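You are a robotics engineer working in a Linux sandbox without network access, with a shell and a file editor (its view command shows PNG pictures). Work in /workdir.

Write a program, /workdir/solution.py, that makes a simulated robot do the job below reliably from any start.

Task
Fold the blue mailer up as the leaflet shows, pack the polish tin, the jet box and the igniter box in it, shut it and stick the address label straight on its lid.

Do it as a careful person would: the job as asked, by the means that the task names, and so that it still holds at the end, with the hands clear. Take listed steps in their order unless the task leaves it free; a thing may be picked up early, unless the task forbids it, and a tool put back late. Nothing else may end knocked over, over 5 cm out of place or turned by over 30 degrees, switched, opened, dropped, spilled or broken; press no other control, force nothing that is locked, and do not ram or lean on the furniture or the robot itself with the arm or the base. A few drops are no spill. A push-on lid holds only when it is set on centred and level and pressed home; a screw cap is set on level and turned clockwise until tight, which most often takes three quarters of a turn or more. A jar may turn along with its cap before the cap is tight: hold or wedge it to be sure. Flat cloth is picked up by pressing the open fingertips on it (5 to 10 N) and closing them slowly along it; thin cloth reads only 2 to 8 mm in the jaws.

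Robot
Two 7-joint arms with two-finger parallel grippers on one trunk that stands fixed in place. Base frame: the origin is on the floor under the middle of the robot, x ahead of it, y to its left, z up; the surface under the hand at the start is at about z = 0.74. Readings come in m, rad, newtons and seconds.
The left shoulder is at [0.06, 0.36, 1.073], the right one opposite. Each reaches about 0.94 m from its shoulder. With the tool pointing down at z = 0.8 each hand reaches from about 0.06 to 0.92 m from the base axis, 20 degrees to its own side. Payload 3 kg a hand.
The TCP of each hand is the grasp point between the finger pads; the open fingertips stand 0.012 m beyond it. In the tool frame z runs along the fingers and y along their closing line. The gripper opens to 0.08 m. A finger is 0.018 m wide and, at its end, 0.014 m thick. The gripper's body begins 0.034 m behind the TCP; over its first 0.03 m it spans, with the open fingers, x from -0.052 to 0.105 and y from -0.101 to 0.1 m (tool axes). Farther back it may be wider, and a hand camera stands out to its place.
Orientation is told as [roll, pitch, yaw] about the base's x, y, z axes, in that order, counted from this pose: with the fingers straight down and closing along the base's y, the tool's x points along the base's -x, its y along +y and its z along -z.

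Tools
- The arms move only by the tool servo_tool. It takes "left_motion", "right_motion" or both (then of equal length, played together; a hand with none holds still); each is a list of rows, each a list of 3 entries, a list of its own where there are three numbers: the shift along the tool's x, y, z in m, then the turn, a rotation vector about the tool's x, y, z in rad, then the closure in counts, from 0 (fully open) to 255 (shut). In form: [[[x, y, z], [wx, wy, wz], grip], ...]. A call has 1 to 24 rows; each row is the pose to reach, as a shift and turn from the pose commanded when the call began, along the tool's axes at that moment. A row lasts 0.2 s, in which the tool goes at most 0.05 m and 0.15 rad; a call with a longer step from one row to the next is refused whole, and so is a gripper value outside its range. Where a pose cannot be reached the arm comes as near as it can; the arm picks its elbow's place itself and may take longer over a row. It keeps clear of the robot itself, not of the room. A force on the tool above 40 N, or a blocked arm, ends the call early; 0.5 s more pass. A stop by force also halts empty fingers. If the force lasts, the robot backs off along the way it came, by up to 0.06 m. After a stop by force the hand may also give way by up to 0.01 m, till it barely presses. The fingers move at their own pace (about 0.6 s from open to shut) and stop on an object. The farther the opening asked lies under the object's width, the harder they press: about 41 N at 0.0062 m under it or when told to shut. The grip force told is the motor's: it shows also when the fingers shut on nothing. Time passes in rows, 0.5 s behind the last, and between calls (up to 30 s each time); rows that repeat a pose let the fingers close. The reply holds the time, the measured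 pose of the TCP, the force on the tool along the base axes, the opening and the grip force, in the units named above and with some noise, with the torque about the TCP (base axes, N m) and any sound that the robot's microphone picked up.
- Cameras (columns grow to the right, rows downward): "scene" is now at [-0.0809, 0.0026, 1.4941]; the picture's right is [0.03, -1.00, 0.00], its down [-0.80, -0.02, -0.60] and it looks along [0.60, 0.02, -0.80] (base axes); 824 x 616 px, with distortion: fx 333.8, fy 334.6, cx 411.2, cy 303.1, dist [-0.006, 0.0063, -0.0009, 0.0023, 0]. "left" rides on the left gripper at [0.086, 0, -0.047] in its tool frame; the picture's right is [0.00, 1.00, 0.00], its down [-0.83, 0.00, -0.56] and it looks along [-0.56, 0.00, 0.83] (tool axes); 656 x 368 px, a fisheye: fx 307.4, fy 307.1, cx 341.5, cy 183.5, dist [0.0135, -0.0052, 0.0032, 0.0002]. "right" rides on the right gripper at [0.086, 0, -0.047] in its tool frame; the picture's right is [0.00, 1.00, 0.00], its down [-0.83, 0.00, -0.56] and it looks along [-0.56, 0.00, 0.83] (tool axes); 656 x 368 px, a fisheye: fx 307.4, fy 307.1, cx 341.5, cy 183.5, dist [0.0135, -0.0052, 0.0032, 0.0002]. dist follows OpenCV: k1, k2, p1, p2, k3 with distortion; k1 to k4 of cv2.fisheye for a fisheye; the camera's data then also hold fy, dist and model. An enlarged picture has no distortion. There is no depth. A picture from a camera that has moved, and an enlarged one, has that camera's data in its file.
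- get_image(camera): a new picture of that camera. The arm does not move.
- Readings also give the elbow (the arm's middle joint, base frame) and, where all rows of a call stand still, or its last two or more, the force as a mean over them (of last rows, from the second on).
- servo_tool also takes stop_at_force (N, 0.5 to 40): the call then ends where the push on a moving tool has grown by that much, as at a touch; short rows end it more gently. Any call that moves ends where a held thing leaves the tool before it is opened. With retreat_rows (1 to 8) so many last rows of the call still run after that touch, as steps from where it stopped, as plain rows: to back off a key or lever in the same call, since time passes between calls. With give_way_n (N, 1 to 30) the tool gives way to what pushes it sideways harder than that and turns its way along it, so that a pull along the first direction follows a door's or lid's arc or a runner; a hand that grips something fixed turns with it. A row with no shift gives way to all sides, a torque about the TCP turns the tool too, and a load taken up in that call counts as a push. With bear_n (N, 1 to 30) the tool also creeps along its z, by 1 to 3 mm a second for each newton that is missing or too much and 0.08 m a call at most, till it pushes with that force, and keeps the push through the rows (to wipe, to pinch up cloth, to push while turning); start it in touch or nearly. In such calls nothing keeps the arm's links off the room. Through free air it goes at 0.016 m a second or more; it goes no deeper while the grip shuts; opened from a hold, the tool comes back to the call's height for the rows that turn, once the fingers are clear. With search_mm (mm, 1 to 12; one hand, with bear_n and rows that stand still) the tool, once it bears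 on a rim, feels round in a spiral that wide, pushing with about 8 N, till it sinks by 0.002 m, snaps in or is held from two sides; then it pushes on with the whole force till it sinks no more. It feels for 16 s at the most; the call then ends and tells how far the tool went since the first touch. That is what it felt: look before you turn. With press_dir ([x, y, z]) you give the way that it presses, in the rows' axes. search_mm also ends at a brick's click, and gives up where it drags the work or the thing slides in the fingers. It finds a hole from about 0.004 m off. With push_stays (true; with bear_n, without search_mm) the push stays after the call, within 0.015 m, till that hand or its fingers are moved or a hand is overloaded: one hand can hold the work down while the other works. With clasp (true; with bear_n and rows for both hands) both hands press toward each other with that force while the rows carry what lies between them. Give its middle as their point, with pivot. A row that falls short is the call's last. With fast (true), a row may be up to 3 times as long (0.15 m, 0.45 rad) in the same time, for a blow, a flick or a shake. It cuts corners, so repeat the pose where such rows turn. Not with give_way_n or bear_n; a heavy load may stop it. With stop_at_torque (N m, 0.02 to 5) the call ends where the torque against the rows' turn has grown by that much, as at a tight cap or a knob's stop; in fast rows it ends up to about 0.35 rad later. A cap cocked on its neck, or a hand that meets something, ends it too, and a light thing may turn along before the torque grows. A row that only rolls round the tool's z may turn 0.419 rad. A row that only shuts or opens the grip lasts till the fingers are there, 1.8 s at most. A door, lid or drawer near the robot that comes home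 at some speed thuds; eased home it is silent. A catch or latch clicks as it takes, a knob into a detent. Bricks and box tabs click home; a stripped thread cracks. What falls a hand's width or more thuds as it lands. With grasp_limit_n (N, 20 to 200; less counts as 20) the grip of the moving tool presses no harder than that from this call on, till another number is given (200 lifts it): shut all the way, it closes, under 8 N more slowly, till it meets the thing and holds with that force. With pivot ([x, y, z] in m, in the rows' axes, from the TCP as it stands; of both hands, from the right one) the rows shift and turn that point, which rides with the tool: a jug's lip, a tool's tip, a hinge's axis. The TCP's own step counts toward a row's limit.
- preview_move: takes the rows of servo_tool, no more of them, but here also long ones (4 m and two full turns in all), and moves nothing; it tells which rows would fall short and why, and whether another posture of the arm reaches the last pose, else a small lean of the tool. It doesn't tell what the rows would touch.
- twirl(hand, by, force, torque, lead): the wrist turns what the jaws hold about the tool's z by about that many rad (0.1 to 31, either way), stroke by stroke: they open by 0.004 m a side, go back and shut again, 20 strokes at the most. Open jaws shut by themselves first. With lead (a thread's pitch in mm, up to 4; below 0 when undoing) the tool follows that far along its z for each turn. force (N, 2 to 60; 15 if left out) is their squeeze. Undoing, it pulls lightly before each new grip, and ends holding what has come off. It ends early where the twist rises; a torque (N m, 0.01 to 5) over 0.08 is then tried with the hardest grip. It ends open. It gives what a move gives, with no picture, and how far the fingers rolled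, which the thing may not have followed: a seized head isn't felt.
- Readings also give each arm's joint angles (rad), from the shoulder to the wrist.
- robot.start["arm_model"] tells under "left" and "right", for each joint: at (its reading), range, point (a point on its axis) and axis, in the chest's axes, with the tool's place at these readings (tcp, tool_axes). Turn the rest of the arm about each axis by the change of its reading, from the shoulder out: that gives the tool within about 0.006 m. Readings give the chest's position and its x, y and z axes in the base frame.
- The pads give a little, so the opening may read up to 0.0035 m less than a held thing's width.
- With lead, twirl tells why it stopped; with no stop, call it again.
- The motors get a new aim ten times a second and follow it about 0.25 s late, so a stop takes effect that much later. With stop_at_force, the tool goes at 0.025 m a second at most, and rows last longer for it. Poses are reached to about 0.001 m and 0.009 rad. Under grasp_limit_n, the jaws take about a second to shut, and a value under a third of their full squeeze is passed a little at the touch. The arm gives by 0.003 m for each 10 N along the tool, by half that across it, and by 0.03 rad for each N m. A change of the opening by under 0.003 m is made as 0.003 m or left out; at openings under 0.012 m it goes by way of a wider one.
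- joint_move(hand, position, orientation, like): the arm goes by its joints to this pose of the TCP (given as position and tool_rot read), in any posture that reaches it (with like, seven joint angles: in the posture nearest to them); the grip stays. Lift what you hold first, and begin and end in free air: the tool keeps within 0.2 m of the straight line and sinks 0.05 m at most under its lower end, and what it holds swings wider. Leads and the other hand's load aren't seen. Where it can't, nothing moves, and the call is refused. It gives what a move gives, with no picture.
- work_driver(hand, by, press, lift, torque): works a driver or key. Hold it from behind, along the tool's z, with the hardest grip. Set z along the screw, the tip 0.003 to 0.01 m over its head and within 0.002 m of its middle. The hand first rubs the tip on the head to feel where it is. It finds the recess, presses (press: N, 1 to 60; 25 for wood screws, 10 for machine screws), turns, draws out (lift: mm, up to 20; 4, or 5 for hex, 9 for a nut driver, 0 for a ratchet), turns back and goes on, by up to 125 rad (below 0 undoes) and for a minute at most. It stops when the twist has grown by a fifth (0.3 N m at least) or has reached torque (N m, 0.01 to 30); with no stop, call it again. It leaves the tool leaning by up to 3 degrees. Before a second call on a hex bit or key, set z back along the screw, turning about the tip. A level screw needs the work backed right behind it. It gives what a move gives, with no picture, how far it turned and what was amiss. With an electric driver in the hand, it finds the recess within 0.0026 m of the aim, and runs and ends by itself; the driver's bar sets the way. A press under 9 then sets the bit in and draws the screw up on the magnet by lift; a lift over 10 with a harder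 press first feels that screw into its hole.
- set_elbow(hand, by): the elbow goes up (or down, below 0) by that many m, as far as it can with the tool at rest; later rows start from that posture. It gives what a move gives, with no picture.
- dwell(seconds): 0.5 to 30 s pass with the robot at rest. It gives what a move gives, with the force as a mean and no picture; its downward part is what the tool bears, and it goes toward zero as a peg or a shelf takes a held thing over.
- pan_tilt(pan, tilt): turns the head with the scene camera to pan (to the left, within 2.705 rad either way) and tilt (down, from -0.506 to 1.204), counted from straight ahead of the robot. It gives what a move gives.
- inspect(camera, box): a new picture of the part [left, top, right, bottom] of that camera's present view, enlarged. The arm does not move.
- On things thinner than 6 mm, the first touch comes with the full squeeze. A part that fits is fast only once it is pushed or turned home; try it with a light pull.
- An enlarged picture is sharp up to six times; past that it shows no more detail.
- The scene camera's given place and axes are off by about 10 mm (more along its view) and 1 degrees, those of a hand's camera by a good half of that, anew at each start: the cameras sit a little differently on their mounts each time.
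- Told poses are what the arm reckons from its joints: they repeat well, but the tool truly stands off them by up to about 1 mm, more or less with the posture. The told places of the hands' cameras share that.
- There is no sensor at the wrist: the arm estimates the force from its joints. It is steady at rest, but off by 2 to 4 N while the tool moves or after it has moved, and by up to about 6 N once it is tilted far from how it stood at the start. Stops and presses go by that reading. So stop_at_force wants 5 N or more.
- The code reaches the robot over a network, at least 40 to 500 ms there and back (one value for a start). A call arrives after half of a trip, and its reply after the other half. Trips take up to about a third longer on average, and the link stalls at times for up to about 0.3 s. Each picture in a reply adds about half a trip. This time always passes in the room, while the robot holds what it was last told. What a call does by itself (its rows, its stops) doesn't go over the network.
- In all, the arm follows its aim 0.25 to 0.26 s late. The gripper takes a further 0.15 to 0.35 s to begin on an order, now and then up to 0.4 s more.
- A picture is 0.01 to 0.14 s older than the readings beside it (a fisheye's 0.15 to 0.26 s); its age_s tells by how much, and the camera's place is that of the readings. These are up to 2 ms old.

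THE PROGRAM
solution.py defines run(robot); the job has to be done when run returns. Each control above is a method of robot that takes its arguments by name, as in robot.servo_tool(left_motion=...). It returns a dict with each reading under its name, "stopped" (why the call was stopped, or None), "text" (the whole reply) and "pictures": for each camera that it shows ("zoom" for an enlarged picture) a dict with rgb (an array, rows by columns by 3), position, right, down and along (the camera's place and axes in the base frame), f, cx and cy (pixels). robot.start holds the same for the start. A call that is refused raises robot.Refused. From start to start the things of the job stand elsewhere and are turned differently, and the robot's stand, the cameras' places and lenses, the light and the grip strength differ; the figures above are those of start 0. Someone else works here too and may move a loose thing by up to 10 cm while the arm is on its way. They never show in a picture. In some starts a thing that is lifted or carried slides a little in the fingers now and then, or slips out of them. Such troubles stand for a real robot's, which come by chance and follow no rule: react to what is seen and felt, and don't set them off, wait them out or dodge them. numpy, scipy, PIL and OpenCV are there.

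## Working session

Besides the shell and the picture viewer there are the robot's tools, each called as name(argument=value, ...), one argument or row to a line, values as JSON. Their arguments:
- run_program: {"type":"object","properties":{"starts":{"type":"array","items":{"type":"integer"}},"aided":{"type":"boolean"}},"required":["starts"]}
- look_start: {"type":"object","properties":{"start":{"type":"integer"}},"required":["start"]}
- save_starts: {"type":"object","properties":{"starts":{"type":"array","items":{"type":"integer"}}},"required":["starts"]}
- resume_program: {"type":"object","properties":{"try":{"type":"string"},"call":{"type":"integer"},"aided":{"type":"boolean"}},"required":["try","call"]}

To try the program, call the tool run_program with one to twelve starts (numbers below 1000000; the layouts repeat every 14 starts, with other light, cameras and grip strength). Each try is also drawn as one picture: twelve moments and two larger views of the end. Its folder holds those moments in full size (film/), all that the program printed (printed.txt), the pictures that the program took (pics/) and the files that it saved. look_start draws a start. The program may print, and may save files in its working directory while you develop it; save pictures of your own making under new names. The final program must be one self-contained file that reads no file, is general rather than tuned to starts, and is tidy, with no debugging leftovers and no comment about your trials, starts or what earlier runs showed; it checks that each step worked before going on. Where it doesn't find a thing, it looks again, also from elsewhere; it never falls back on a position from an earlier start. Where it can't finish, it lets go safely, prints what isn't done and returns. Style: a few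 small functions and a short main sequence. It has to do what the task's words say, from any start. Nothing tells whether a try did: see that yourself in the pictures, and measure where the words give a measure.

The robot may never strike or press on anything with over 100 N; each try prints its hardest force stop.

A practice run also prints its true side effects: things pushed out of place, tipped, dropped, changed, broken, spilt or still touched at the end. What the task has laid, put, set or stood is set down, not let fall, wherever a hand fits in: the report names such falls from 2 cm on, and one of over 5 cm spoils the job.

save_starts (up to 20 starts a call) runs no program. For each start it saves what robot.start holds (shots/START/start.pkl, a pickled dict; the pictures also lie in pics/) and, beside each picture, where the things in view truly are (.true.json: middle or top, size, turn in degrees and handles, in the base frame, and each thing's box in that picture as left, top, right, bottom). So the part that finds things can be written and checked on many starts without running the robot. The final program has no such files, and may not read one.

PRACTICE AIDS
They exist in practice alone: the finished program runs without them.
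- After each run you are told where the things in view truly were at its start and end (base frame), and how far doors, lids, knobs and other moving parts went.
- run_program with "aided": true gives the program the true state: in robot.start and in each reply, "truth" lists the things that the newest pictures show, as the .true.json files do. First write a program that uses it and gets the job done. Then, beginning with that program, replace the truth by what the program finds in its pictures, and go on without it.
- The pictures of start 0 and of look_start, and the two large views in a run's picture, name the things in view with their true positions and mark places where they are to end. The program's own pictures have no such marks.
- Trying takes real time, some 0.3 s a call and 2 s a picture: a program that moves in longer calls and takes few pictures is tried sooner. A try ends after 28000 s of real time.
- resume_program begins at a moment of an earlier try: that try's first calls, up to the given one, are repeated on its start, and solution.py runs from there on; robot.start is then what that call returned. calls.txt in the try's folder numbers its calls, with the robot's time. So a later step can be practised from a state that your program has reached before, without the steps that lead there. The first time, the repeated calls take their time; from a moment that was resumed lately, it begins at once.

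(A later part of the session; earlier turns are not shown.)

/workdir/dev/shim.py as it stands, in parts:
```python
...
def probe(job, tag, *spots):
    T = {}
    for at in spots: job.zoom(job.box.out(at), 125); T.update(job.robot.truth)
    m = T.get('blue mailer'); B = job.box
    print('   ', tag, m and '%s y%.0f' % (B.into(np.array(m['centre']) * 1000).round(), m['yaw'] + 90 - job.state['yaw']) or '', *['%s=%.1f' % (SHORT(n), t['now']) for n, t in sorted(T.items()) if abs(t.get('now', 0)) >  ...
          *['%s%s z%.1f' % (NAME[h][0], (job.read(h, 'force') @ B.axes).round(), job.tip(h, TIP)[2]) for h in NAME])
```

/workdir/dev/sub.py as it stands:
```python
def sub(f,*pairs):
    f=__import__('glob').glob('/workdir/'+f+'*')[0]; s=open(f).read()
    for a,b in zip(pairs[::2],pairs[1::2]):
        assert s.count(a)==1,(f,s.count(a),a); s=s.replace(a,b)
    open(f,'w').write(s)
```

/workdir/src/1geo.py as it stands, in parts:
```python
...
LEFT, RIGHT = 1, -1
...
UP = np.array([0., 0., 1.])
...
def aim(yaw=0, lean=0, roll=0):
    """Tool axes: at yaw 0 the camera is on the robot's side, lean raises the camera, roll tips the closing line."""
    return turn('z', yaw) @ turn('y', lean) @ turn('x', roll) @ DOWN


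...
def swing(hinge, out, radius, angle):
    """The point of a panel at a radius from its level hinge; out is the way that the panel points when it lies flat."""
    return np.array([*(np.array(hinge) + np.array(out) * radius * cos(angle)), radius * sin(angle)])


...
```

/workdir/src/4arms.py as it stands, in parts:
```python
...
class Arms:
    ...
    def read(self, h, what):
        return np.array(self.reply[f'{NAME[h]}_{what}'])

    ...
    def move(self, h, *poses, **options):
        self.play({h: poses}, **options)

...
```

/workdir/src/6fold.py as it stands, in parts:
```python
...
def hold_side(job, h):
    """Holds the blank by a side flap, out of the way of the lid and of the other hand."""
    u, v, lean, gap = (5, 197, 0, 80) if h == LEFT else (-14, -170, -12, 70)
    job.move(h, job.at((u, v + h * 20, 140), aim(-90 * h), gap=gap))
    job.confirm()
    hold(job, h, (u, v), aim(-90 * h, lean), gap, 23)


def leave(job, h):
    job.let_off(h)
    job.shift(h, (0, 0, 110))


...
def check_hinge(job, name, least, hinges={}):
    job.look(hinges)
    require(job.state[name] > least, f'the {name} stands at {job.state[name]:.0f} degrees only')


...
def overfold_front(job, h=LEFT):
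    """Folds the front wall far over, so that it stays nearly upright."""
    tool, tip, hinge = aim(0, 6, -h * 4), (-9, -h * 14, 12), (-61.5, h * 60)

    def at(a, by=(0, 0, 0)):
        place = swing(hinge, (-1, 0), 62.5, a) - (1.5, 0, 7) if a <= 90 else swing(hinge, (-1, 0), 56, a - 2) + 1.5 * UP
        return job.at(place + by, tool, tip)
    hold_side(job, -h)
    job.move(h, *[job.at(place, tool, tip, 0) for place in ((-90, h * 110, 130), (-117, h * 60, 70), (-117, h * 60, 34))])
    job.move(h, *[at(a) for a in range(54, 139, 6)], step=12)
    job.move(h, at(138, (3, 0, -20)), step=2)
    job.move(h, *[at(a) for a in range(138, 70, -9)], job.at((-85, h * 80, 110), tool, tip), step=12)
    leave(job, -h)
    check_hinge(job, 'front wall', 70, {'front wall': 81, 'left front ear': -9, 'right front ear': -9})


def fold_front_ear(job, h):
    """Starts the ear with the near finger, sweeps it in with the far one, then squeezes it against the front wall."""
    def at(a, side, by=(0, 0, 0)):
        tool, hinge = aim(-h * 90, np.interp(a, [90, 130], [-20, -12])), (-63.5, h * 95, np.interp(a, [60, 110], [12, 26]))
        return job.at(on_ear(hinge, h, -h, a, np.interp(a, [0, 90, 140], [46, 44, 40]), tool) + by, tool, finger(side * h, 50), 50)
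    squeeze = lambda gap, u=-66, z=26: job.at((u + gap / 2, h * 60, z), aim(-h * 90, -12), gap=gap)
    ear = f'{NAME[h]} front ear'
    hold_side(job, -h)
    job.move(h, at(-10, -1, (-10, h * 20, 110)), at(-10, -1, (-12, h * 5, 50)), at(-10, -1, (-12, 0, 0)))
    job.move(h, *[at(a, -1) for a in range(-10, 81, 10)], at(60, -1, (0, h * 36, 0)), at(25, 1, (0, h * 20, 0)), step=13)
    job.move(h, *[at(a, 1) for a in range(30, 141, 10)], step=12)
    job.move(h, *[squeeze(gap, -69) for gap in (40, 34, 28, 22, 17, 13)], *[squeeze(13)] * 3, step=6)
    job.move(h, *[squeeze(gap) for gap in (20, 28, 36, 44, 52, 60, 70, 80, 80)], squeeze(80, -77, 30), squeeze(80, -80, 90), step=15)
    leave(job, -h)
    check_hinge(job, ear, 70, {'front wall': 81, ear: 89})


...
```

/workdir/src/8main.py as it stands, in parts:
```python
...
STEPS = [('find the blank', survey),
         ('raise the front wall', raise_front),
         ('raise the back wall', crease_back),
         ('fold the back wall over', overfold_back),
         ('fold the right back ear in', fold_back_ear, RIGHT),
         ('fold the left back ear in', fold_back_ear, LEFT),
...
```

```bash
cd /workdir && cat src/7pack.py
```

```text
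# ---------------------------------------------------------------- packing

LOOSE = {'x': 10, 'y': 10, 'z': 8, 'yaw': 10, 'pitch': 6, 'roll': 6}


def find(job, h, names):
    """Searches the table from the head, and for what is missed there with a hand's camera."""
    view, found = job.zoom(job.box.out((60, 0, 0)), 620), {}
    for name in names:
        state, _ = spot(job, name, view)
        state, score = spot(job, name, job.zoom(frame(state).origin, 170), state)
        for v in (300, 420, 120):
            if score < .45:
                state, score = spot(job, name, view_from_above(job, h, (40, h * v), 20, 400))
        require(score >= .45, f'the {name} is not in sight')
        found[name] = state
    return found


def grip_axes(name, items):
    """The tool's axes that keep the fingers off the other items, leaning out where the item lies near the shoulder."""
    (_, length, width, _), centre = THINGS[name], frame(items[name]).origin
    others = np.vstack([outline(other, state) for other, state in items.items() if other != name] + [np.zeros(3)]) - centre

    def cost(yaw):
        clearance = (np.abs(others @ turn('z', yaw))[:, :2] - (9, width + 22)).max(1).min()
        return 20 * max(8 - clearance, 0) + abs(yaw + 30)
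    yaw = (items[name]['yaw'] + 135) % 180 - 135 if length > width else min(range(-120, 60, 10), key=cost)
    out = (centre - (60, 360, 0)) * (1, 1, 0)
    lean = np.clip((345 - np.linalg.norm(out)) / 4, 0, 14)
    return Rotation.from_rotvec(np.cross(out, UP) / np.linalg.norm(out) * -np.radians(lean)).as_matrix() @ aim(yaw)


def approach(job, h, name, items):
    """Comes over an item and measures its place with two cameras, again if it turns out to lie elsewhere."""
    for _ in range(4):
        before, tool = frame(items[name]).origin, grip_axes(name, items)
        job.move(h, *[(before - 100 * tool[:, 2], tool, 2 * THINGS[name][2] + 18)] * 2)
        views = [job.picture(NAME[h]), job.zoom(before, 170)]
        state, score = max((spot(job, name, view, items[name]) for view in views), key=lambda found: found[1])
        require(score > .4, f'the {name} is gone')
        items[name] = fit(THINGS[name][0], views, state, LOOSE, (10, 6, 4, 3, 3))
        if np.linalg.norm(frame(items[name]).origin - before) < 20:
            return
    raise Trouble(f'the {name} does not lie still')


def pick(job, h, name):
    items = find(job, h, list(ITEMS)[list(ITEMS).index(name):])
    approach(job, h, name, items)
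    tool, place = grip_axes(name, items), frame(items[name]).out((0, 0, -8.5)) - 1.5 * UP
    at = lambda z: (place + z * UP - tool @ TIP, tool, None)
    job.move(h, at(60), at(21))
    job.move(h, at(0), step=10)
    job.grip(h, 2 * THINGS[name][2] - 1.3, name)
    job.move(h, at(20), at(job.state['z'] + 85 - place[2]), step=30)


def pack(job, name, h=LEFT):
    width, (v, roll) = THINGS[name][2], ITEMS[name]
    tool, low = aim(0, 0, roll), 16 if roll else 21.5
    pick(job, h, name)
    job.move(h, job.at((-5, 200, 88), aim(0)), step=30)
    require(job.holds(h, 2 * width - 1.3), f'the {name} slipped out')
    job.confirm()
    job.move(h, job.at((0, v, 88), aim(0)), job.at((0, v, 76), tool), job.at((0, v, low + 10), tool), step=30)
    job.move(h, job.at((0, v, low), tool), step=3)
    job.jaws(h, 2 * width + 7)
    job.move(h, job.at((0, v, 50), tool), job.at((0, v, 90), aim(0)), *[job.at((-10, v, 150), aim(0))] * 2, step=25)
    state, score = spot(job, name, job.picture(NAME[h]), job.placed(*job.box.out((0, v, 20))))
    job.move(h, job.at((-20, 220, 190), aim(0)))
    job.look()
    require(score > .4 and (np.abs(job.box.into(frame(state).origin)[:2]) < (45, 75)).all(), f'the {name} is not in the mailer')


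# ---------------------------------------------------------------- shutting

def on_wing(job, h, u, gap, out=0):
    return job.at((u, h * (63 + out), 146), aim(-90 * h, -72), gap=gap)


def squeeze_wing(job, h):
    """Sweeps a wing of the upright lid round with one finger and squeezes it flat against the lid."""
    tool = aim(-90 * h, -72)

    def at(a, by=(0, 0, 0)):
        card = (61.5, h * 87, 146) + np.interp(a, [0, 90, 140], [42, 40, 36]) * np.array([-sin(a), h * cos(a), 0])
        return job.at(behind(card, (-cos(a), -h * sin(a), 0), tool) + by, tool, finger(-h, 50), 50)
    job.move(h, job.at((70, h * 250, 210), aim(-90 * h, -30), gap=50), at(-12, (0, h * 50, 35)), at(-12))
    job.move(h, *[at(a) for a in range(-6, 141, 8)], step=10)
    job.move(h, *[on_wing(job, h, max(48.3 + gap * .233, 63 - gap / 2), gap) for gap in (44, 38, 32, 26, 20, 14, 14, 8, 8, 8)], step=6)
    job.move(h, *[on_wing(job, h, 61.5, 0)] * 4)
    require(job.holds(h, 5.5), f'the {NAME[h]} wing is not folded flat')


def free_wing(job, h, lid=0):
    at = lambda gap, out=0: job.box.carry(tipped(job, lid), on_wing(job, h, (66 if gap < 14 else 69) - gap / 2, gap, out))
    job.move(h, *[at(gap) for gap in (12, 12, 20, 28, 36, 44, 50, 50)], at(50, 45), step=8)
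    job.shift(h, job.box.axes @ (0, h * 45, 70))
    job.move(h, job.at((40, h * 260, 230), aim(-80 * h, -30)))


def fold_wing(job, h):
    grip_flap(job, -h)
    squeeze_wing(job, h)
    free_wing(job, h)
    drop_flap(job, -h)
    check_hinge(job, f'{NAME[h]} wing', 85, {f'{NAME[h]} wing': 100})


def tipped(job, lid):
    return job.box.turned((61.5, 0, 64.5), 'y', -lid)


def apex(lid):
    return np.array([61.5 - 119.6 * sin(lid), 0, 64.5 + 119.6 * cos(lid)])


def astride_lid(job, h, lid, flap):
    """The pose with one fingertip on the lid and one on the tuck flap, which holds both at these angles."""
    near, far, card = np.tan(np.radians(180 - lid - flap)), np.tan(np.radians(lid)), 1.5 / cos(lid) + 1.5
    gap = min(40 * (near + far) + card, 78)
    depth = (gap - card) / (near + far)
    return job.at(apex(lid) + (gap / 2 - 1.5 - depth * near, h * 10, -depth), aim(-90 * h, -5), gap=gap)


def fold_tuck(job, h, lid):
    tool = aim(-90 * h, -5)

    def at(a, by=(0, 0, 0)):
        card = apex(lid) + (-45 * sin(a), h * 10, 45 * cos(a))
        return job.at(behind(card, (-cos(a), 0, -sin(a)), tool) + by, tool, finger(-h, 60), 60)
    job.move(h, at(lid - 10, (10, 0, 50)), at(lid - 10))
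    job.move(h, *[at(a) for a in range(lid, lid + 101, 10)], astride_lid(job, h, lid, 110), step=10)


def shut(job, h=LEFT, lid=30):
    """One hand folds the second wing and tips the lid by it, the other folds the tuck flap and steers it in."""
    grip_flap(job, h)
    squeeze_wing(job, -h)
    drop_flap(job, h)
    held = job.goal[-h]
    job.move(-h, *[job.box.carry(tipped(job, a), held) for a in range(5, lid + 1, 5)], step=10)
    fold_tuck(job, h, lid)
    free_wing(job, -h, lid)
    angles = (35, 40, 45, 50, 54, 58, 61, 64, 67, 70, 73, 76, 80, 84, 87)
    job.move(h, *[astride_lid(job, h, a, np.interp(a, [64, 72, 87], [110, 101, 88])) for a in angles], step=4)
    job.shift(h, -9 * UP, step=1.5)
    height = job.tip(h, TIP)[2]
    job.shift(h, 50 * UP, step=10)
    job.state.update({f'{NAME[-h]} wing': 100, 'tuck flap': 89})
    check_hinge(job, 'lid', 86, {'lid': 91})
    require(height < 69, 'the lid did not go home')


# ---------------------------------------------------------------- labelling

PINCH = turn('y', -40) @ aim(-90, 62)


def measure_label(job, h):
    """The label's frame on its feeder, as two cameras see it."""
    state = find(job, h, ['label'])['label']
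    job.move(h, *[(frame(state).origin + 130 * UP, aim(20, 10), 30)] * 2)
    views = [job.zoom(frame(state).origin, 130), job.picture(NAME[h])]
    state = fit(LABEL, views, state, {'x': 10, 'y': 10, 'z': 4, 'yaw': 6}, (12, 8, 6, 4, 3, 3))
    require(all(support(LABEL, view, state) > .4 for view in views), 'the views of the label do not agree')
    return frame(state)


def on_label(label, u, z, gap):
    return label.pose((u, -16, z), PINCH, (0, -gap / 2, 2), gap)


def peel_label(job, h):
    """Lifts the label's free end with the lower finger, pinches it and peels it off."""
    label = measure_label(job, h)
    at = lambda u, z, gap: on_label(label, u, z, gap)
    job.move(h, label.pose((-20, -20, 135), aim(0, 0, 50)), at(-76, 70, 30), at(-70, 15, 30))
    job.move(h, at(-52, -4, 30), step=8)
    job.move(h, at(-45, 0, 30), at(-43, 10, 30), at(-38, 22, 30), step=4)
    job.move(h, *[at(-38, 22, gap) for gap in (24, 18, 12, 6, 0, 0, 0, 0)])
    job.move(h, at(-28, 45, 0), at(-22, 70, 0), at(-22, 110, 0), step=8)


def lay_label(job, h, label):
    """Lays the hanging label down far end first; the other hand pins that end before the jaws let go."""
    at = lambda u, z, gap=0: on_label(label, u, z, gap)
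    tool = aim(90 * h, -25)
    pin = lambda v, z: label.pose((34, -h * v, z), tool, lowest(tool), 0)
    job.move(h, at(-4, 110))
    job.move(h, at(-4, 80), step=10)
    job.move(h, at(-4, 74), at(-14, 63), at(-24, 50), at(-32, 35), step=3)
    job.move(-h, pin(200, 150), pin(90, 90), pin(12, 30))
    job.move(-h, pin(12, 4), step=8)
    job.move(-h, pin(12, -2), step=1.5)
    job.move(h, at(-36, 26), *[at(-36, 26, gap) for gap in (6, 12, 18, 24, 24, 24)], at(-46, 24, 24), at(-62, 24, 24), step=3)
    job.shift(h, label.axes @ (-25, -60, 70))
    job.shift(h, label.axes @ (60, -110, 50))
    job.shift(-h, 30 * UP)


def dab_label(job, h, label):
    at = lambda u, z: label.pose((u, 0, z), aim(0), gap=30)
    job.move(h, at(40, 25))
    for u in range(40, -41, -16):
        job.move(h, at(u, 6), at(u, 1))
        job.move(h, at(u, -6 + u / 40), step=2)
        job.move(h, at(u, 6))
    job.move(h, at(-40, 60))


def stick_label(job, h=RIGHT):
    peel_label(job, h)
    label = Frame(job.box.out((0, -20, 66)), job.box.axes)
    lay_label(job, h, label)
    dab_label(job, -h, label)
    job.look()
```

resume_program(
  try="085_start26",
  call=103,
  aided=true,
)

```text
start 26: the program ran to its end; ended at 260 s after 27 calls; force stops 0; side effects: none; picture: runs/087_start26/film.png
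truly, at the start (base frame, m): blue mailer middle [0.426, 0.08, 0.741], turned -90.0 degrees; polish tin middle [0.575, 0.406, 0.757], turned -86.0 degrees; blue mailer inside top [0.43, 0.08, 0.743], turned -90.0 degrees; jet box middle [0.391, 0.349, 0.757], turned 112.0 degrees; igniter box middle [0.495, 0.401, 0.757], turned -90.0 degrees; address label middle [0.494, -0.261, 0.815], turned -113.0 degrees; spares board middle [0.503, 0.401, 0.744], turned -86.0 degrees; blue mailer left inner wall middle [0.425, 0.279, 0.741], turned to 0.0 degrees (shut 90.0, open 0.0); blue mailer right back ear middle [0.518, -0.042, 0.741], turned to 0.0 degrees (shut 90.0, open 0.0); blue mailer right lid wing middle [0.612, -0.03, 0.741], turned to 0.0 degrees (shut 90.0, open 0.0); blue mailer left wall top middle [0.425, 0.245, 0.741], turned to 0.0 degrees (shut 90.0, open 0.0); blue mailer back wall middle [0.519, 0.08, 0.741], turned to -0.0 degrees (shut 90.0, open 0.0); blue mailer right outer wall middle [0.426, -0.05, 0.741], turned to 0.0 degrees (shut 90.0, open 0.0); blue mailer lid middle [0.61, 0.08, 0.741], turned to -0.0 degrees (shut 90.0, open 0.0); blue mailer right wall top middle [0.426, -0.085, 0.741], turned to 0.0 degrees (shut 90.0, open 0.0); blue mailer left back ear middle [0.517, 0.202, 0.741], turned to 0.0 degrees (shut 90.0, open 0.0)
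truly, at the end (base frame, m): blue mailer middle [0.492, 0.074, 0.741], turned -102.0 degrees; polish tin middle [0.575, 0.406, 0.757], turned -86.0 degrees; blue mailer inside top [0.496, 0.073, 0.743], turned -102.0 degrees; jet box middle [0.391, 0.349, 0.757], turned 112.0 degrees; igniter box middle [0.495, 0.401, 0.757], turned -90.0 degrees; address label middle [0.494, -0.261, 0.815], turned -113.0 degrees; label feeder middle [0.527, -0.275, 0.777], turned -113.0 degrees; spares board middle [0.503, 0.401, 0.744], turned -86.0 degrees; blue mailer left front ear middle [0.444, 0.206, 0.772], turned to -31.9 degrees (shut 90.0, open 0.0); blue mailer left inner wall middle [0.535, 0.269, 0.742], turned to 0.5 degrees (shut 90.0, open 0.0); blue mailer left wall top middle [0.528, 0.235, 0.742], turned to -0.5 degrees (shut 90.0, open 0.0); blue mailer left outer wall middle [0.52, 0.201, 0.742], turned to 0.0 degrees (shut 90.0, open 0.0); blue mailer left lid wing middle [0.651, 0.152, 0.838], turned to 0.3 degrees (shut 90.0, open 0.0); blue mailer left back ear middle [0.57, 0.154, 0.782], turned to 91.2 degrees (shut 90.0, open 0.0); blue mailer right inner wall middle [0.45, -0.12, 0.742], turned to 0.9 degrees (shut 90.0, open 0.0); blue mailer front wall middle [0.433, 0.087, 0.773], turned to 92.2 degrees (shut 90.0, open 0.0)
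truly, parts that move: blue mailer left inner wall turns from 90 (shut) to 0 (open) degrees: 0 at the start, 0 to 0.6 on the way, 0.5 at the end; blue mailer right back ear turns from 90 (shut) to 0 (open) degrees: 0 at the start, -0.5 to 172 on the way, 94 at the end; blue mailer right lid wing turns from 90 (shut) to 0 (open) degrees: 0 at the start, 0 to 0.1 on the way, 0.1 at the end; blue mailer left wall top turns from 90 (shut) to 0 (open) degrees: 0 at the start, -0.6 to 0 on the way, -0.5 at the end; blue mailer back wall turns from 90 (shut) to 0 (open) degrees: -0 at the start, -0 to 120.9 on the way, 51.2 at the end; blue mailer right outer wall turns from 90 (shut) to 0 (open) degrees: 0 at the start, 0 to 0.3 on the way, 0.1 at the end; blue mailer lid turns from 90 (shut) to 0 (open) degrees: -0 at the start, -0.1 to 8.5 on the way, 0 at the end; blue mailer right wall top turns from 90 (shut) to 0 (open) degrees: 0 at the start, -0.9 to 0 on the way, -0.9 at the end
== 6 fold the front wall over, call 103, t 218
    at138 [2. 1. 2.] y-0 FW=135.1 LBE=91.2 RBE=93.9 l[-3. -1.  4.] z41.7 r[-2. -1. 22.] z4.6
    -10 [2. 1. 1.] y-0 FW=142.3 LBE=91.2 LFE=-14.7 RBE=93.9 RFE=-10.8 l[-4. -2. 13.] z35.6 r[-2. -1. 22.] z4.6
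    both [2. 1. 1.] y-0 BW=45.4 FW=146.4 LBE=91.2 LFE=-26.4 RBE=93.9 RFE=-21.6 l[ 1. -2.  4.] z32.6 r[ 0. -4. 12.] z39.0
    both 6 [2. 1. 1.] y-0 BW=45.4 FW=150.3 LBE=91.2 LFE=-39.8 RBE=93.9 RFE=-30.9 l[ 0. -1. 11.] z29.1 r[ 6. -2. 15.] z34.6
    both 11 [2. 1. 1.] y-0 BW=45.4 FW=154.5 LBE=91.2 LFE=-55.4 RBE=94.1 RFE=-47.9 l[ 3. -3. 14.] z25.8 r[ 5. -1. 21.] z32.0
    both 15 [2. 1. 1.] y-0 BW=49.4 FW=157.9 LBE=91.2 LFE=-66.4 RBE=96.4 RFE=-61.8 l[ 5. -4. 14.] z22.7 r[-4. -1. 26.] z30.3
  look 129 (492 75 -12.3) err 0.2 1.0 z-0.2 y-0.3 LFE=-12/-32 | FW 92 LFE -12 RFE -29
    rest [ 0. -1.  1.] y0 FW=92.2 LBE=91.2 LFE=-31.9 l[ 1. -1. -0.] z308.4 r[-1.  1. -1.] z308.3
The mailer is folded, packed, shut and labelled.
```

```bash
cd /workdir && cat > dev/x1.py <<'EOF'
def overfold_front(job, h=LEFT):
    tool, tip, hinge = aim(0, 6, -h * 4), (-9, -h * 14, 12), (-61.5, h * 60)
    def at(a, by=(0, 0, 0)):
        place = swing(hinge, (-1, 0), 62.5, a) - (1.5, 0, 7) if a <= 90 else swing(hinge, (-1, 0), 56, a - 2) + 1.5 * UP
        return job.at(place + by, tool, tip)
    hold_side(job, -h)
    job.move(h, *[job.at(place, tool, tip, 0) for place in ((-90, h * 110, 130), (-117, h * 60, 70), (-117, h * 60, 34))])
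    job.move(h, *[at(a) for a in range(54, 139, 6)], step=12); S = (-30, -20, 20)
    for wait in (0, 3, 12):
        job.move(h, at(138, (3, 0, -20)), step=2)
        if wait: job.robot.dwell(seconds=wait); probe(job, f'held {wait}', S)
        job.move(h, *[at(a) for a in range(138, 70, -9)], step=12); probe(job, f'rest {wait}', S)
        job.move(h, *[at(a) for a in range(78, 139, 6)], step=12)
    job.move(h, *[at(a) for a in range(138, 70, -3)], job.at((-85, h * 80, 110), tool, tip), step=12)
    leave(job, -h)
    check_hinge(job, 'front wall', 70, {'front wall': 81, 'left front ear': -9, 'right front ear': -9}); probe(job, 'rest', S)
STEPS[6] = (STEPS[6][0], overfold_front)
EOF
./build assist resume=085:6 upto=6 extra=dev/x1.py
```

```text
resume 085_start26 call 103
```

resume_program(
  try="085_start26",
  call=103,
  aided=true,
)

```text
start 26: the program ran to its end; ended at 292 s after 30 calls; force stops 0; side effects: none; picture: runs/088_start26/film.png
truly, at the start (base frame, m): blue mailer middle [0.426, 0.08, 0.741], turned -90.0 degrees; polish tin middle [0.575, 0.406, 0.757], turned -86.0 degrees; blue mailer inside top [0.43, 0.08, 0.743], turned -90.0 degrees; jet box middle [0.391, 0.349, 0.757], turned 112.0 degrees; igniter box middle [0.495, 0.401, 0.757], turned -90.0 degrees; address label middle [0.494, -0.261, 0.815], turned -113.0 degrees; spares board middle [0.503, 0.401, 0.744], turned -86.0 degrees; blue mailer left inner wall middle [0.425, 0.279, 0.741], turned to 0.0 degrees (shut 90.0, open 0.0); blue mailer right back ear middle [0.518, -0.042, 0.741], turned to 0.0 degrees (shut 90.0, open 0.0); blue mailer right lid wing middle [0.612, -0.03, 0.741], turned to 0.0 degrees (shut 90.0, open 0.0); blue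 mailer left wall top middle [0.425, 0.245, 0.741], turned to 0.0 degrees (shut 90.0, open 0.0); blue mailer back wall middle [0.519, 0.08, 0.741], turned to -0.0 degrees (shut 90.0, open 0.0); blue mailer right outer wall middle [0.426, -0.05, 0.741], turned to 0.0 degrees (shut 90.0, open 0.0); blue mailer lid middle [0.61, 0.08, 0.741], turned to -0.0 degrees (shut 90.0, open 0.0); blue mailer right wall top middle [0.426, -0.085, 0.741], turned to 0.0 degrees (shut 90.0, open 0.0); blue mailer left back ear middle [0.517, 0.202, 0.741], turned to 0.0 degrees (shut 90.0, open 0.0)
truly, at the end (base frame, m): blue mailer middle [0.481, 0.072, 0.742], turned -100.0 degrees; polish tin middle [0.575, 0.406, 0.757], turned -86.0 degrees; blue mailer inside top [0.485, 0.071, 0.743], turned -100.0 degrees; jet box middle [0.391, 0.349, 0.757], turned 112.0 degrees; igniter box middle [0.495, 0.401, 0.757], turned -90.0 degrees; address label middle [0.494, -0.261, 0.815], turned -113.0 degrees; label feeder middle [0.527, -0.275, 0.777], turned -113.0 degrees; spares board middle [0.503, 0.401, 0.744], turned -86.0 degrees; blue mailer left front ear middle [0.43, 0.202, 0.772], turned to -26.3 degrees (shut 90.0, open 0.0); blue mailer left inner wall middle [0.515, 0.268, 0.742], turned to 0.4 degrees (shut 90.0, open 0.0); blue mailer left wall top middle [0.509, 0.234, 0.742], turned to -0.5 degrees (shut 90.0, open 0.0); blue mailer left outer wall middle [0.503, 0.2, 0.742], turned to 0.1 degrees (shut 90.0, open 0.0); blue mailer left back ear middle [0.559, 0.154, 0.782], turned to 91.1 degrees (shut 90.0, open 0.0); blue mailer left lid wing middle [0.645, 0.155, 0.83], turned to 0.3 degrees (shut 90.0, open 0.0); blue mailer right inner wall middle [0.447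, -0.125, 0.742], turned to 0.9 degrees (shut 90.0, open 0.0); blue mailer front wall middle [0.421, 0.082, 0.773], turned to 91.8 degrees (shut 90.0, open 0.0)
truly, parts that move: blue mailer left inner wall turns from 90 (shut) to 0 (open) degrees: 0 at the start, 0 to 0.5 on the way, 0.4 at the end; blue mailer right back ear turns from 90 (shut) to 0 (open) degrees: 0 at the start, 0 to 94 on the way, 93.9 at the end; blue mailer right lid wing turns from 90 (shut) to 0 (open) degrees: 0 at the start, 0 to 0.1 on the way, 0.1 at the end; blue mailer left wall top turns from 90 (shut) to 0 (open) degrees: 0 at the start, -0.5 to 0 on the way, -0.5 at the end; blue mailer back wall turns from 90 (shut) to 0 (open) degrees: -0 at the start, -0 to 45.4 on the way, 45.4 at the end; blue mailer right outer wall turns from 90 (shut) to 0 (open) degrees: 0 at the start, 0 to 0.1 on the way, 0.1 at the end; blue mailer lid turns from 90 (shut) to 0 (open) degrees: -0 at the start, -0 to -0 on the way, 0 at the end; blue mailer right wall top turns from 90 (shut) to 0 (open) degrees: 0 at the start, -0.9 to 0 on the way, -0.9 at the end
== 6 fold the front wall over, call 103, t 218
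    rest 0 [2. 1. 2.] y-0 FW=80.2 LBE=91.2 LFE=-7.5 RBE=93.9 RFE=-7.5 l[ 2. -1. -1.] z54.4 r[-2. -4. 22.] z4.7
    held 3 [2. 1. 1.] y-0 FW=151.9 LBE=91.2 LFE=-41.1 RBE=93.9 RFE=-41.1 l[-7.  0. 26.] z30.0 r[-1. -3. 21.] z4.7
    rest 3 [2. 1. 2.] y-0 FW=88.8 LBE=91.2 LFE=-17.8 RBE=93.9 RFE=-17.8 l[ 2.  1. -2.] z54.2 r[ 0. -1. 22.] z4.7
    held 12 [2. 1. 1.] y-0 FW=153.6 LBE=91.1 LFE=-49.5 RBE=93.9 RFE=-49.5 l[-2.  3. 23.] z28.9 r[ 1. -1. 24.] z4.7
    rest 12 [2. 1. 2.] y-0 FW=91.8 LBE=91.1 LFE=-26.3 RBE=93.9 RFE=-26.3 l[ 1.  1. -0.] z54.4 r[ 0. -2. 22.] z4.7
  look 132 (481 72 -9.8) err -0.5 -0.3 z-0.2 y0.2  | FW 91 LFE -26 RFE -26
    rest [0. 0. 2.] y-0 FW=91.8 LBE=91.1 LFE=-26.3 l[ 0. -3. -0.] z308.9 r[-2. -0. -0.] z307.2
The mailer is folded, packed, shut and labelled.
```

```bash
cd /workdir && python3 - <<'EOF'
exec(open('dev/sub.py').read())
sub('src/6', """    job.move(h, at(138, (3, 0, -20)), step=2)
""", """    job.move(h, at(138, (3, 0, -20)), step=2)
    job.robot.dwell(seconds=3)
""", "{'front wall': 81, 'left front ear': -9, 'right front ear': -9}", "{'front wall': 87, 'left front ear': -16, 'right front ear': -16}",
"""Folds the front wall far over, so that it stays nearly upright.""", """Folds the front wall far over and holds it there, so that it stays upright.""",
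"""    job.move(h, at(-10, -1, (-10, h * 20, 110)), at(-10, -1, (-12, h * 5, 50)), at(-10, -1, (-12, 0, 0)))
    job.move(h, *[at(a, -1) for a in range(-10, 81, 10)]""", """    job.move(h, at(-20, -1, (-10, h * 20, 110)), at(-20, -1, (-12, h * 5, 50)), at(-20, -1, (-12, 0, 0)))
    job.move(h, *[at(a, -1) for a in range(-20, 81, 10)]""", "{'front wall': 81, ear: 89}", "{'front wall': 87, ear: 89}")
EOF
./build assist resume=085:6
```

```text
resume 085_start26 call 103
```

resume_program(
  try="085_start26",
  call=103,
  aided=true,
)

```text
start 26: the program ran to its end; ended at 753 s after 274 calls; force stops 0; side effects: none; picture: runs/089_start26/film.png
truly, at the start (base frame, m): blue mailer middle [0.426, 0.08, 0.741], turned -90.0 degrees; polish tin middle [0.575, 0.406, 0.757], turned -86.0 degrees; blue mailer inside top [0.43, 0.08, 0.743], turned -90.0 degrees; jet box middle [0.391, 0.349, 0.757], turned 112.0 degrees; igniter box middle [0.495, 0.401, 0.757], turned -90.0 degrees; address label middle [0.494, -0.261, 0.815], turned -113.0 degrees; spares board middle [0.503, 0.401, 0.744], turned -86.0 degrees; blue mailer left inner wall middle [0.425, 0.279, 0.741], turned to 0.0 degrees (shut 90.0, open 0.0); blue mailer right back ear middle [0.518, -0.042, 0.741], turned to 0.0 degrees (shut 90.0, open 0.0); blue mailer right lid wing middle [0.612, -0.03, 0.741], turned to 0.0 degrees (shut 90.0, open 0.0); blue mailer left wall top middle [0.425, 0.245, 0.741], turned to 0.0 degrees (shut 90.0, open 0.0); blue mailer back wall middle [0.519, 0.08, 0.741], turned to -0.0 degrees (shut 90.0, open 0.0); blue mailer right outer wall middle [0.426, -0.05, 0.741], turned to 0.0 degrees (shut 90.0, open 0.0); blue mailer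 lid middle [0.61, 0.08, 0.741], turned to -0.0 degrees (shut 90.0, open 0.0); blue mailer right wall top middle [0.426, -0.085, 0.741], turned to 0.0 degrees (shut 90.0, open 0.0); blue mailer left back ear middle [0.517, 0.202, 0.741], turned to 0.0 degrees (shut 90.0, open 0.0)
truly, at the end (base frame, m): blue mailer middle [0.524, 0.129, 0.741], turned -93.0 degrees; polish tin middle [0.526, 0.172, 0.751], turned -60.0 degrees; blue mailer inside top [0.528, 0.128, 0.743], turned -93.0 degrees; jet box middle [0.52, 0.082, 0.751], turned 177.0 degrees; igniter box middle [0.523, 0.123, 0.751], turned -3.0 degrees; address label middle [0.527, 0.109, 0.804], turned -93.0 degrees; label feeder middle [0.527, -0.275, 0.777], turned -113.0 degrees; blue mailer left wall top middle [0.529, 0.224, 0.805], turned to 88.6 degrees (shut 90.0, open 0.0); spares board middle [0.503, 0.401, 0.744], turned -86.0 degrees; blue mailer left outer wall middle [0.529, 0.227, 0.773], turned to 89.6 degrees (shut 90.0, open 0.0); blue mailer left lid wing middle [0.529, 0.213, 0.779], turned to 95.9 degrees (shut 90.0, open 0.0); blue mailer left inner wall middle [0.529, 0.22, 0.774], turned to 90.8 degrees (shut 90.0, open 0.0); blue mailer lid middle [0.525, 0.128, 0.802], turned to 91.5 degrees (shut 90.0, open 0.0); blue mailer front wall middle [0.462, 0.132, 0.773], turned to 89.4 degrees (shut 90.0, open 0.0); blue mailer tuck flap middle [0.465, 0.132, 0.772], turned to 88.1 degrees (shut 90.0, open 0.0); blue mailer back wall middle [0.585, 0.125, 0.773], turned to 90.7 degrees (shut 90.0, open 0.0)
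truly, parts that move: blue mailer left inner wall turns from 90 (shut) to 0 (open) degrees: 0 at the start, 0 to 107.9 on the way, 90.8 at the end; blue mailer right back ear turns from 90 (shut) to 0 (open) degrees: 0 at the start, 0 to 94 on the way, 89.6 at the end; blue mailer right lid wing turns from 90 (shut) to 0 (open) degrees: 0 at the start, 0 to 172 on the way, 103.1 at the end; blue mailer left wall top turns from 90 (shut) to 0 (open) degrees: 0 at the start, -0.5 to 98.1 on the way, 88.6 at the end; blue mailer back wall turns from 90 (shut) to 0 (open) degrees: -0 at the start, -0 to 91.2 on the way, 90.7 at the end; blue mailer right outer wall turns from 90 (shut) to 0 (open) degrees: 0 at the start, 0 to 90.5 on the way, 89.6 at the end; blue mailer lid turns from 90 (shut) to 0 (open) degrees: -0 at the start, -1.6 to 91.5 on the way, 91.5 at the end; blue mailer right wall top turns from 90 (shut) to 0 (open) degrees: 0 at the start, -0.9 to 97.9 on the way, 90.2 at the end
== 6 fold the front wall over, call 103, t 218
  look 117 (481 72 -9.8) err -0.2 -0.1 z-0.2 y0.2  | FW 87 LFE -17 RFE -16
== 7 fold the left front ear in, call 117, t 250
  look 131 (481 73 -9.9) err -0.1 0.5 z-0.2 y0.1  | FW 85 LFE 92
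== 8 fold the right front ear in, call 131, t 283
  look 145 (481 72 -9.8) err -0.2 0.4 z-0.2 y0.2  | FW 86 RFE 89
== 9 fold the left side wall, call 145, t 318
  look 180 (484 71 -10.0) err 0.2 0.0 z-0.2 y-0.0  | LW 89 BW 90
  force 29 at 168 roll_wall:781
== 10 fold the right side wall, call 180, t 396
  look 193 (492 51 -11.3) err 0.7 0.0 z-0.2 y-0.3  |
  look 221 (496 51 -11.1) err 0.6 0.0 z-0.2 y-0.1  | RW 90 BW 91
== 11 set the mailer clear of the other things, call 221, t 478
  look 234 (522 128 -0.8) err -0.1 0.8 z-0.2 y0.2  |
== 12 pack the polish tin, call 234, t 498
  look 255 (522 128 -0.8) err -0.3 0.6 z-0.2 y0.2  |
== 13 pack the jet box, call 255, t 524
  look 275 (522 128 -0.8) err -0.2 0.6 z-0.2 y0.2  |
== 14 pack the igniter box, call 275, t 552
  look 294 (522 128 -0.7) err -0.2 0.8 z-0.2 y0.3  |
== 15 fold the left wing in, call 294, t 580
  look 311 (522 128 -0.9) err 0.4 0.7 z-0.2 y0.1  | LW 96
== 16 shut the lid, call 311, t 618
  STOP 319 ['squeeze_wing:901', 'shut:950'] stopped in row 9 (right hand): the held thing left the tool; the commanded pose is now the measured one
  look 335 (525 128 -2.3) err -0.5 0.1 z-0.2 y-0.3 lid=98/91 | lid 98
== 17 stick the label on, call 335, t 673
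  look 377 (524 129 -2.7) err 0.1 -0.4 z-0.2 y0.3  |
The mailer is folded, packed, shut and labelled.
```

View /workdir/runs/089_start26/film.png

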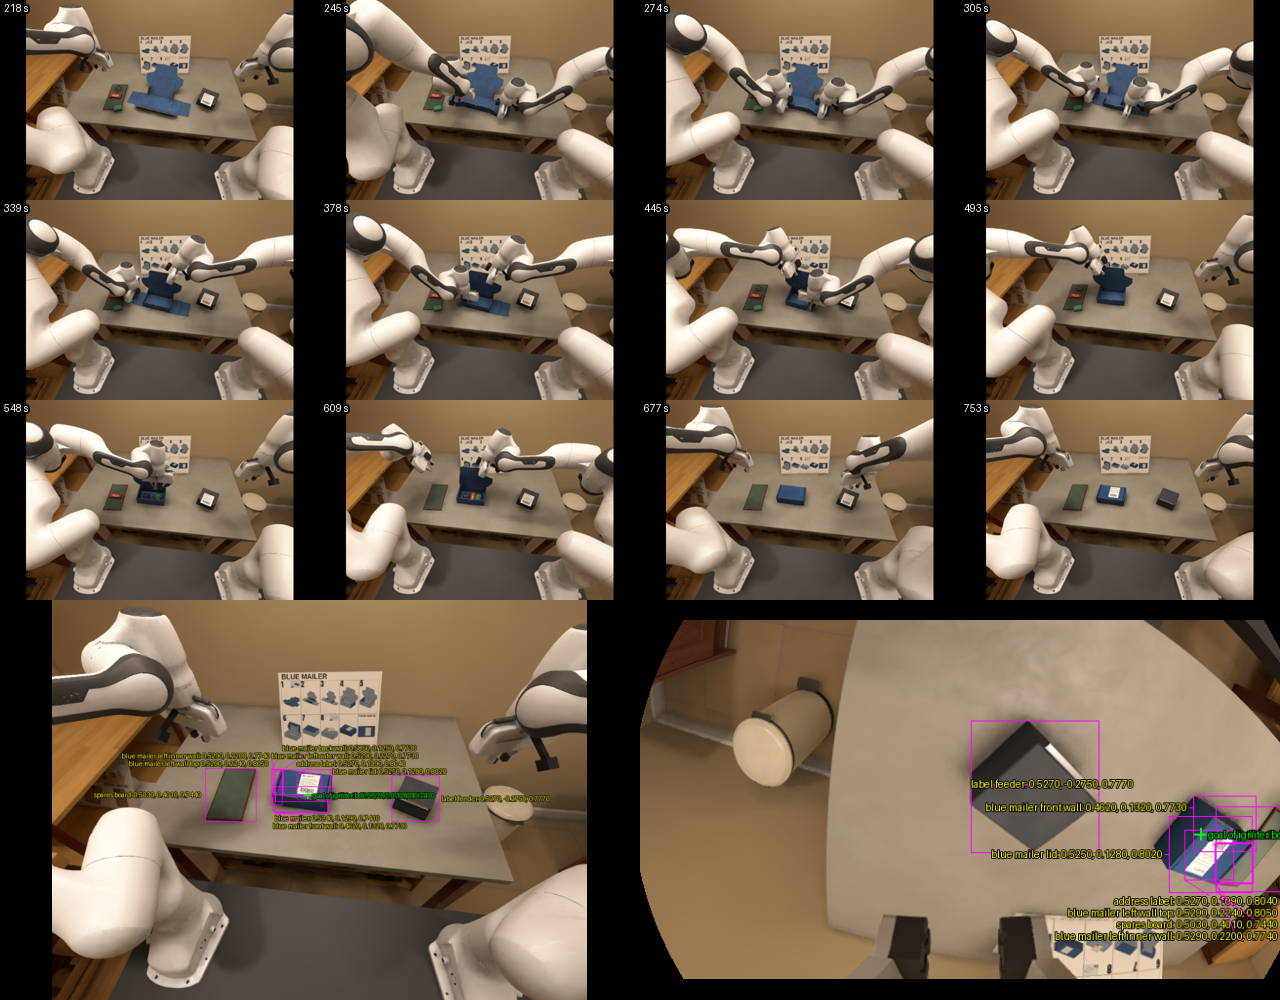

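```bash
cd /workdir && ls runs/089_start26 runs/089_start26/film runs/089_start26/pics | head -120; cat mont; cat dev/v.py | head -60
```

```text
runs/089_start26:
calls.txt
film
film.png
log.pkl
pics
printed.txt
solution.py

runs/089_start26/film:
00_218s.png
01_245s.png
02_274s.png
03_305s.png
04_339s.png
05_378s.png
06_445s.png
07_493s.png
08_548s.png
09_609s.png
10_677s.png
11_753s.png

runs/089_start26/pics:
132_zoom.json
132_zoom.png
134_zoom.json
134_zoom.png
148_zoom.json
148_zoom.png
150_zoom.json
150_zoom.png
164_zoom.json
164_zoom.png
166_zoom.json
166_zoom.png
180_zoom.json
180_zoom.png
183_zoom.json
183_zoom.png
219_zoom.json
219_zoom.png
220_zoom.json
220_zoom.png
223_zoom.json
223_zoom.png
233_zoom.json
233_zoom.png
235_zoom.json
235_zoom.png
264_zoom.json
264_zoom.png
265_zoom.json
265_zoom.png
267_zoom.json
267_zoom.png
278_zoom.json
278_zoom.png
279_zoom.json
279_zoom.png
280_zoom.json
280_zoom.png
281_zoom.json
281_zoom.png
282_zoom.json
282_zoom.png
284_left.json
284_left.png
285_zoom.json
285_zoom.png
291_zoom.json
291_zoom.png
297_left.json
297_left.png
300_zoom.json
300_zoom.png
301_zoom.json
301_zoom.png
302_zoom.json
302_zoom.png
303_zoom.json
303_zoom.png
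305_left.json
305_left.png
306_zoom.json
306_zoom.png
312_zoom.json
312_zoom.png
318_left.json
318_left.png
321_zoom.json
321_zoom.png
322_zoom.json
322_zoom.png
323_zoom.json
323_zoom.png
325_left.json
325_left.png
326_zoom.json
326_zoom.png
332_zoom.json
332_zoom.png
337_left.json
337_left.png
341_zoom.json
341_zoom.png
343_zoom.json
343_zoom.png
359_zoom.json
359_zoom.png
361_zoom.json
361_zoom.png
384_zoom.json
384_zoom.png
385_zoom.json
385_zoom.png
386_zoom.json
386_zoom.png
389_zoom.json
389_zoom.png
#!/usr/bin/env python3
"""mont RUNDIR|last [pattern] [cols] [width] [first] [count] -> a.png"""
import sys,glob,os
from PIL import Image,ImageDraw
a=sys.argv[1:]+[None]*6
d=sorted(glob.glob('runs/*'))[-1] if a[0] in(None,'last') else (glob.glob(f'runs/{a[0]}*') or [a[0]])[0]
fs=sorted(glob.glob(f"{d}/{a[1] or 'pics/*zoom.png'}"))
cols=int(a[2] or 3); w=int(a[3] or 600)
if a[4] and ',' in a[4]: fs=[fs[int(i)] for i in a[4].split(',') if i]
else: fs=fs[int(a[4] or 0):][:int(a[5] or 99)]
ims=[Image.open(f).convert('RGB') for f in fs]; ims=[i.resize((w,int(i.height*w/i.width)),Image.LANCZOS) for i in ims]
h=max(i.height for i in ims); W=Image.new('RGB',(cols*w,-(-len(ims)//cols)*h))
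for k,(i,f) in enumerate(zip(ims,fs)):
    i=i.point(lambda v:int(255*(v/255)**.75)); ImageDraw.Draw(i).text((3,3),os.path.basename(f),fill='yellow'); W.paste(i,(k%cols*w,k//cols*h))
W.save('a.png'); print(d,len(fs),W.size)
import pickle, glob, time, json, sys
for f in sorted(glob.glob('/workdir/src/[123]*.py')): exec(compile(open(f).read(), f, 'exec'))
def logs(pat='084_start*'):
    out = {d.split('start')[-1]: pickle.load(open(d + '/log.pkl', 'rb')) for d in sorted(glob.glob('/workdir/runs/' + pat))}
    for L in out.values():
        W = {c: table_colour(vw(L[t])) for c, t in (('scene', 'scene'), ('left', 'left0'), ('right', 'right0'))}
        for r in L.values(): r['white'] = W
    return out
def vw(r):
    (k, p), = r['pictures'].items(); k = k if k != 'zoom' else 'scene'; return View(p, k, r['white'][k] if 'white' in r else 1)
def truth(*rs): return {t['name']: t for r in rs for t in r['truth'] if 'centre' in t}
def overlay(shape, view, state, reach=3, scale=1):
    im = cv2.resize((255 * (view.picture['rgb'] / 255) ** .75).astype(np.uint8), None, fx=scale, fy=scale, interpolation=cv2.INTER_CUBIC)
    index, across, border, off = match(shape, view, state, reach); px = view.project(state, shape.edges(state, view.eye(state).origin)[0][index])
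    for p, o in zip(px, off): cv2.circle(im, tuple(np.round(((p + .5) * scale - .5) * 8).astype(int)), 8, (0, 255, 0) if np.isfinite(o) else (255, 0, 0), -1, cv2.LINE_AA, 3)
    return im
def sheet(ims, cols, w=None, labels=None):
    w = w or ims[0].shape[1]; ims = [cv2.resize(i, (w, i.shape[0] * w // i.shape[1]), interpolation=cv2.INTER_AREA) for i in ims]; h = max(i.shape[0] for i in ims)
    W = np.zeros((-(-len(ims) // cols) * h, cols * w, 3), np.uint8)
    for k, i in enumerate(ims):
        if labels: cv2.putText(i, str(labels[k]), (3, 14), 0, .45, (255, 255, 0), 1, cv2.LINE_AA)
        W[k // cols * h:k // cols * h + len(i), k % cols * w:k % cols * w + w] = i
    cv2.imwrite('/workdir/a.png', W[..., ::-1])
CAMS = {(c, i): (10 if i < 3 else 1) for c in ('scene', 'left', 'right') for i in range(6)}
def calib(L, tags=('left0', 'left2', 'right0', 'right2', 'blank')):
    s, score = search(MAILER, vw(L['scene']), dict(x=500, y=0, z=740, yaw=0), 300, range(-24, 25, 3))
    views = [vw(L[t]) for t in tags]
    return fit(MAILER, views, s, {**CAMS, 'x': 50, 'y': 50, 'z': 3, 'yaw': 5}, (40, 30, 20, 12, 8, 5, 3, 3, 2)), views, s, score
```

```bash
cd /workdir && cp -r src src_089 && ./build tries
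```

```text
(no output)
```

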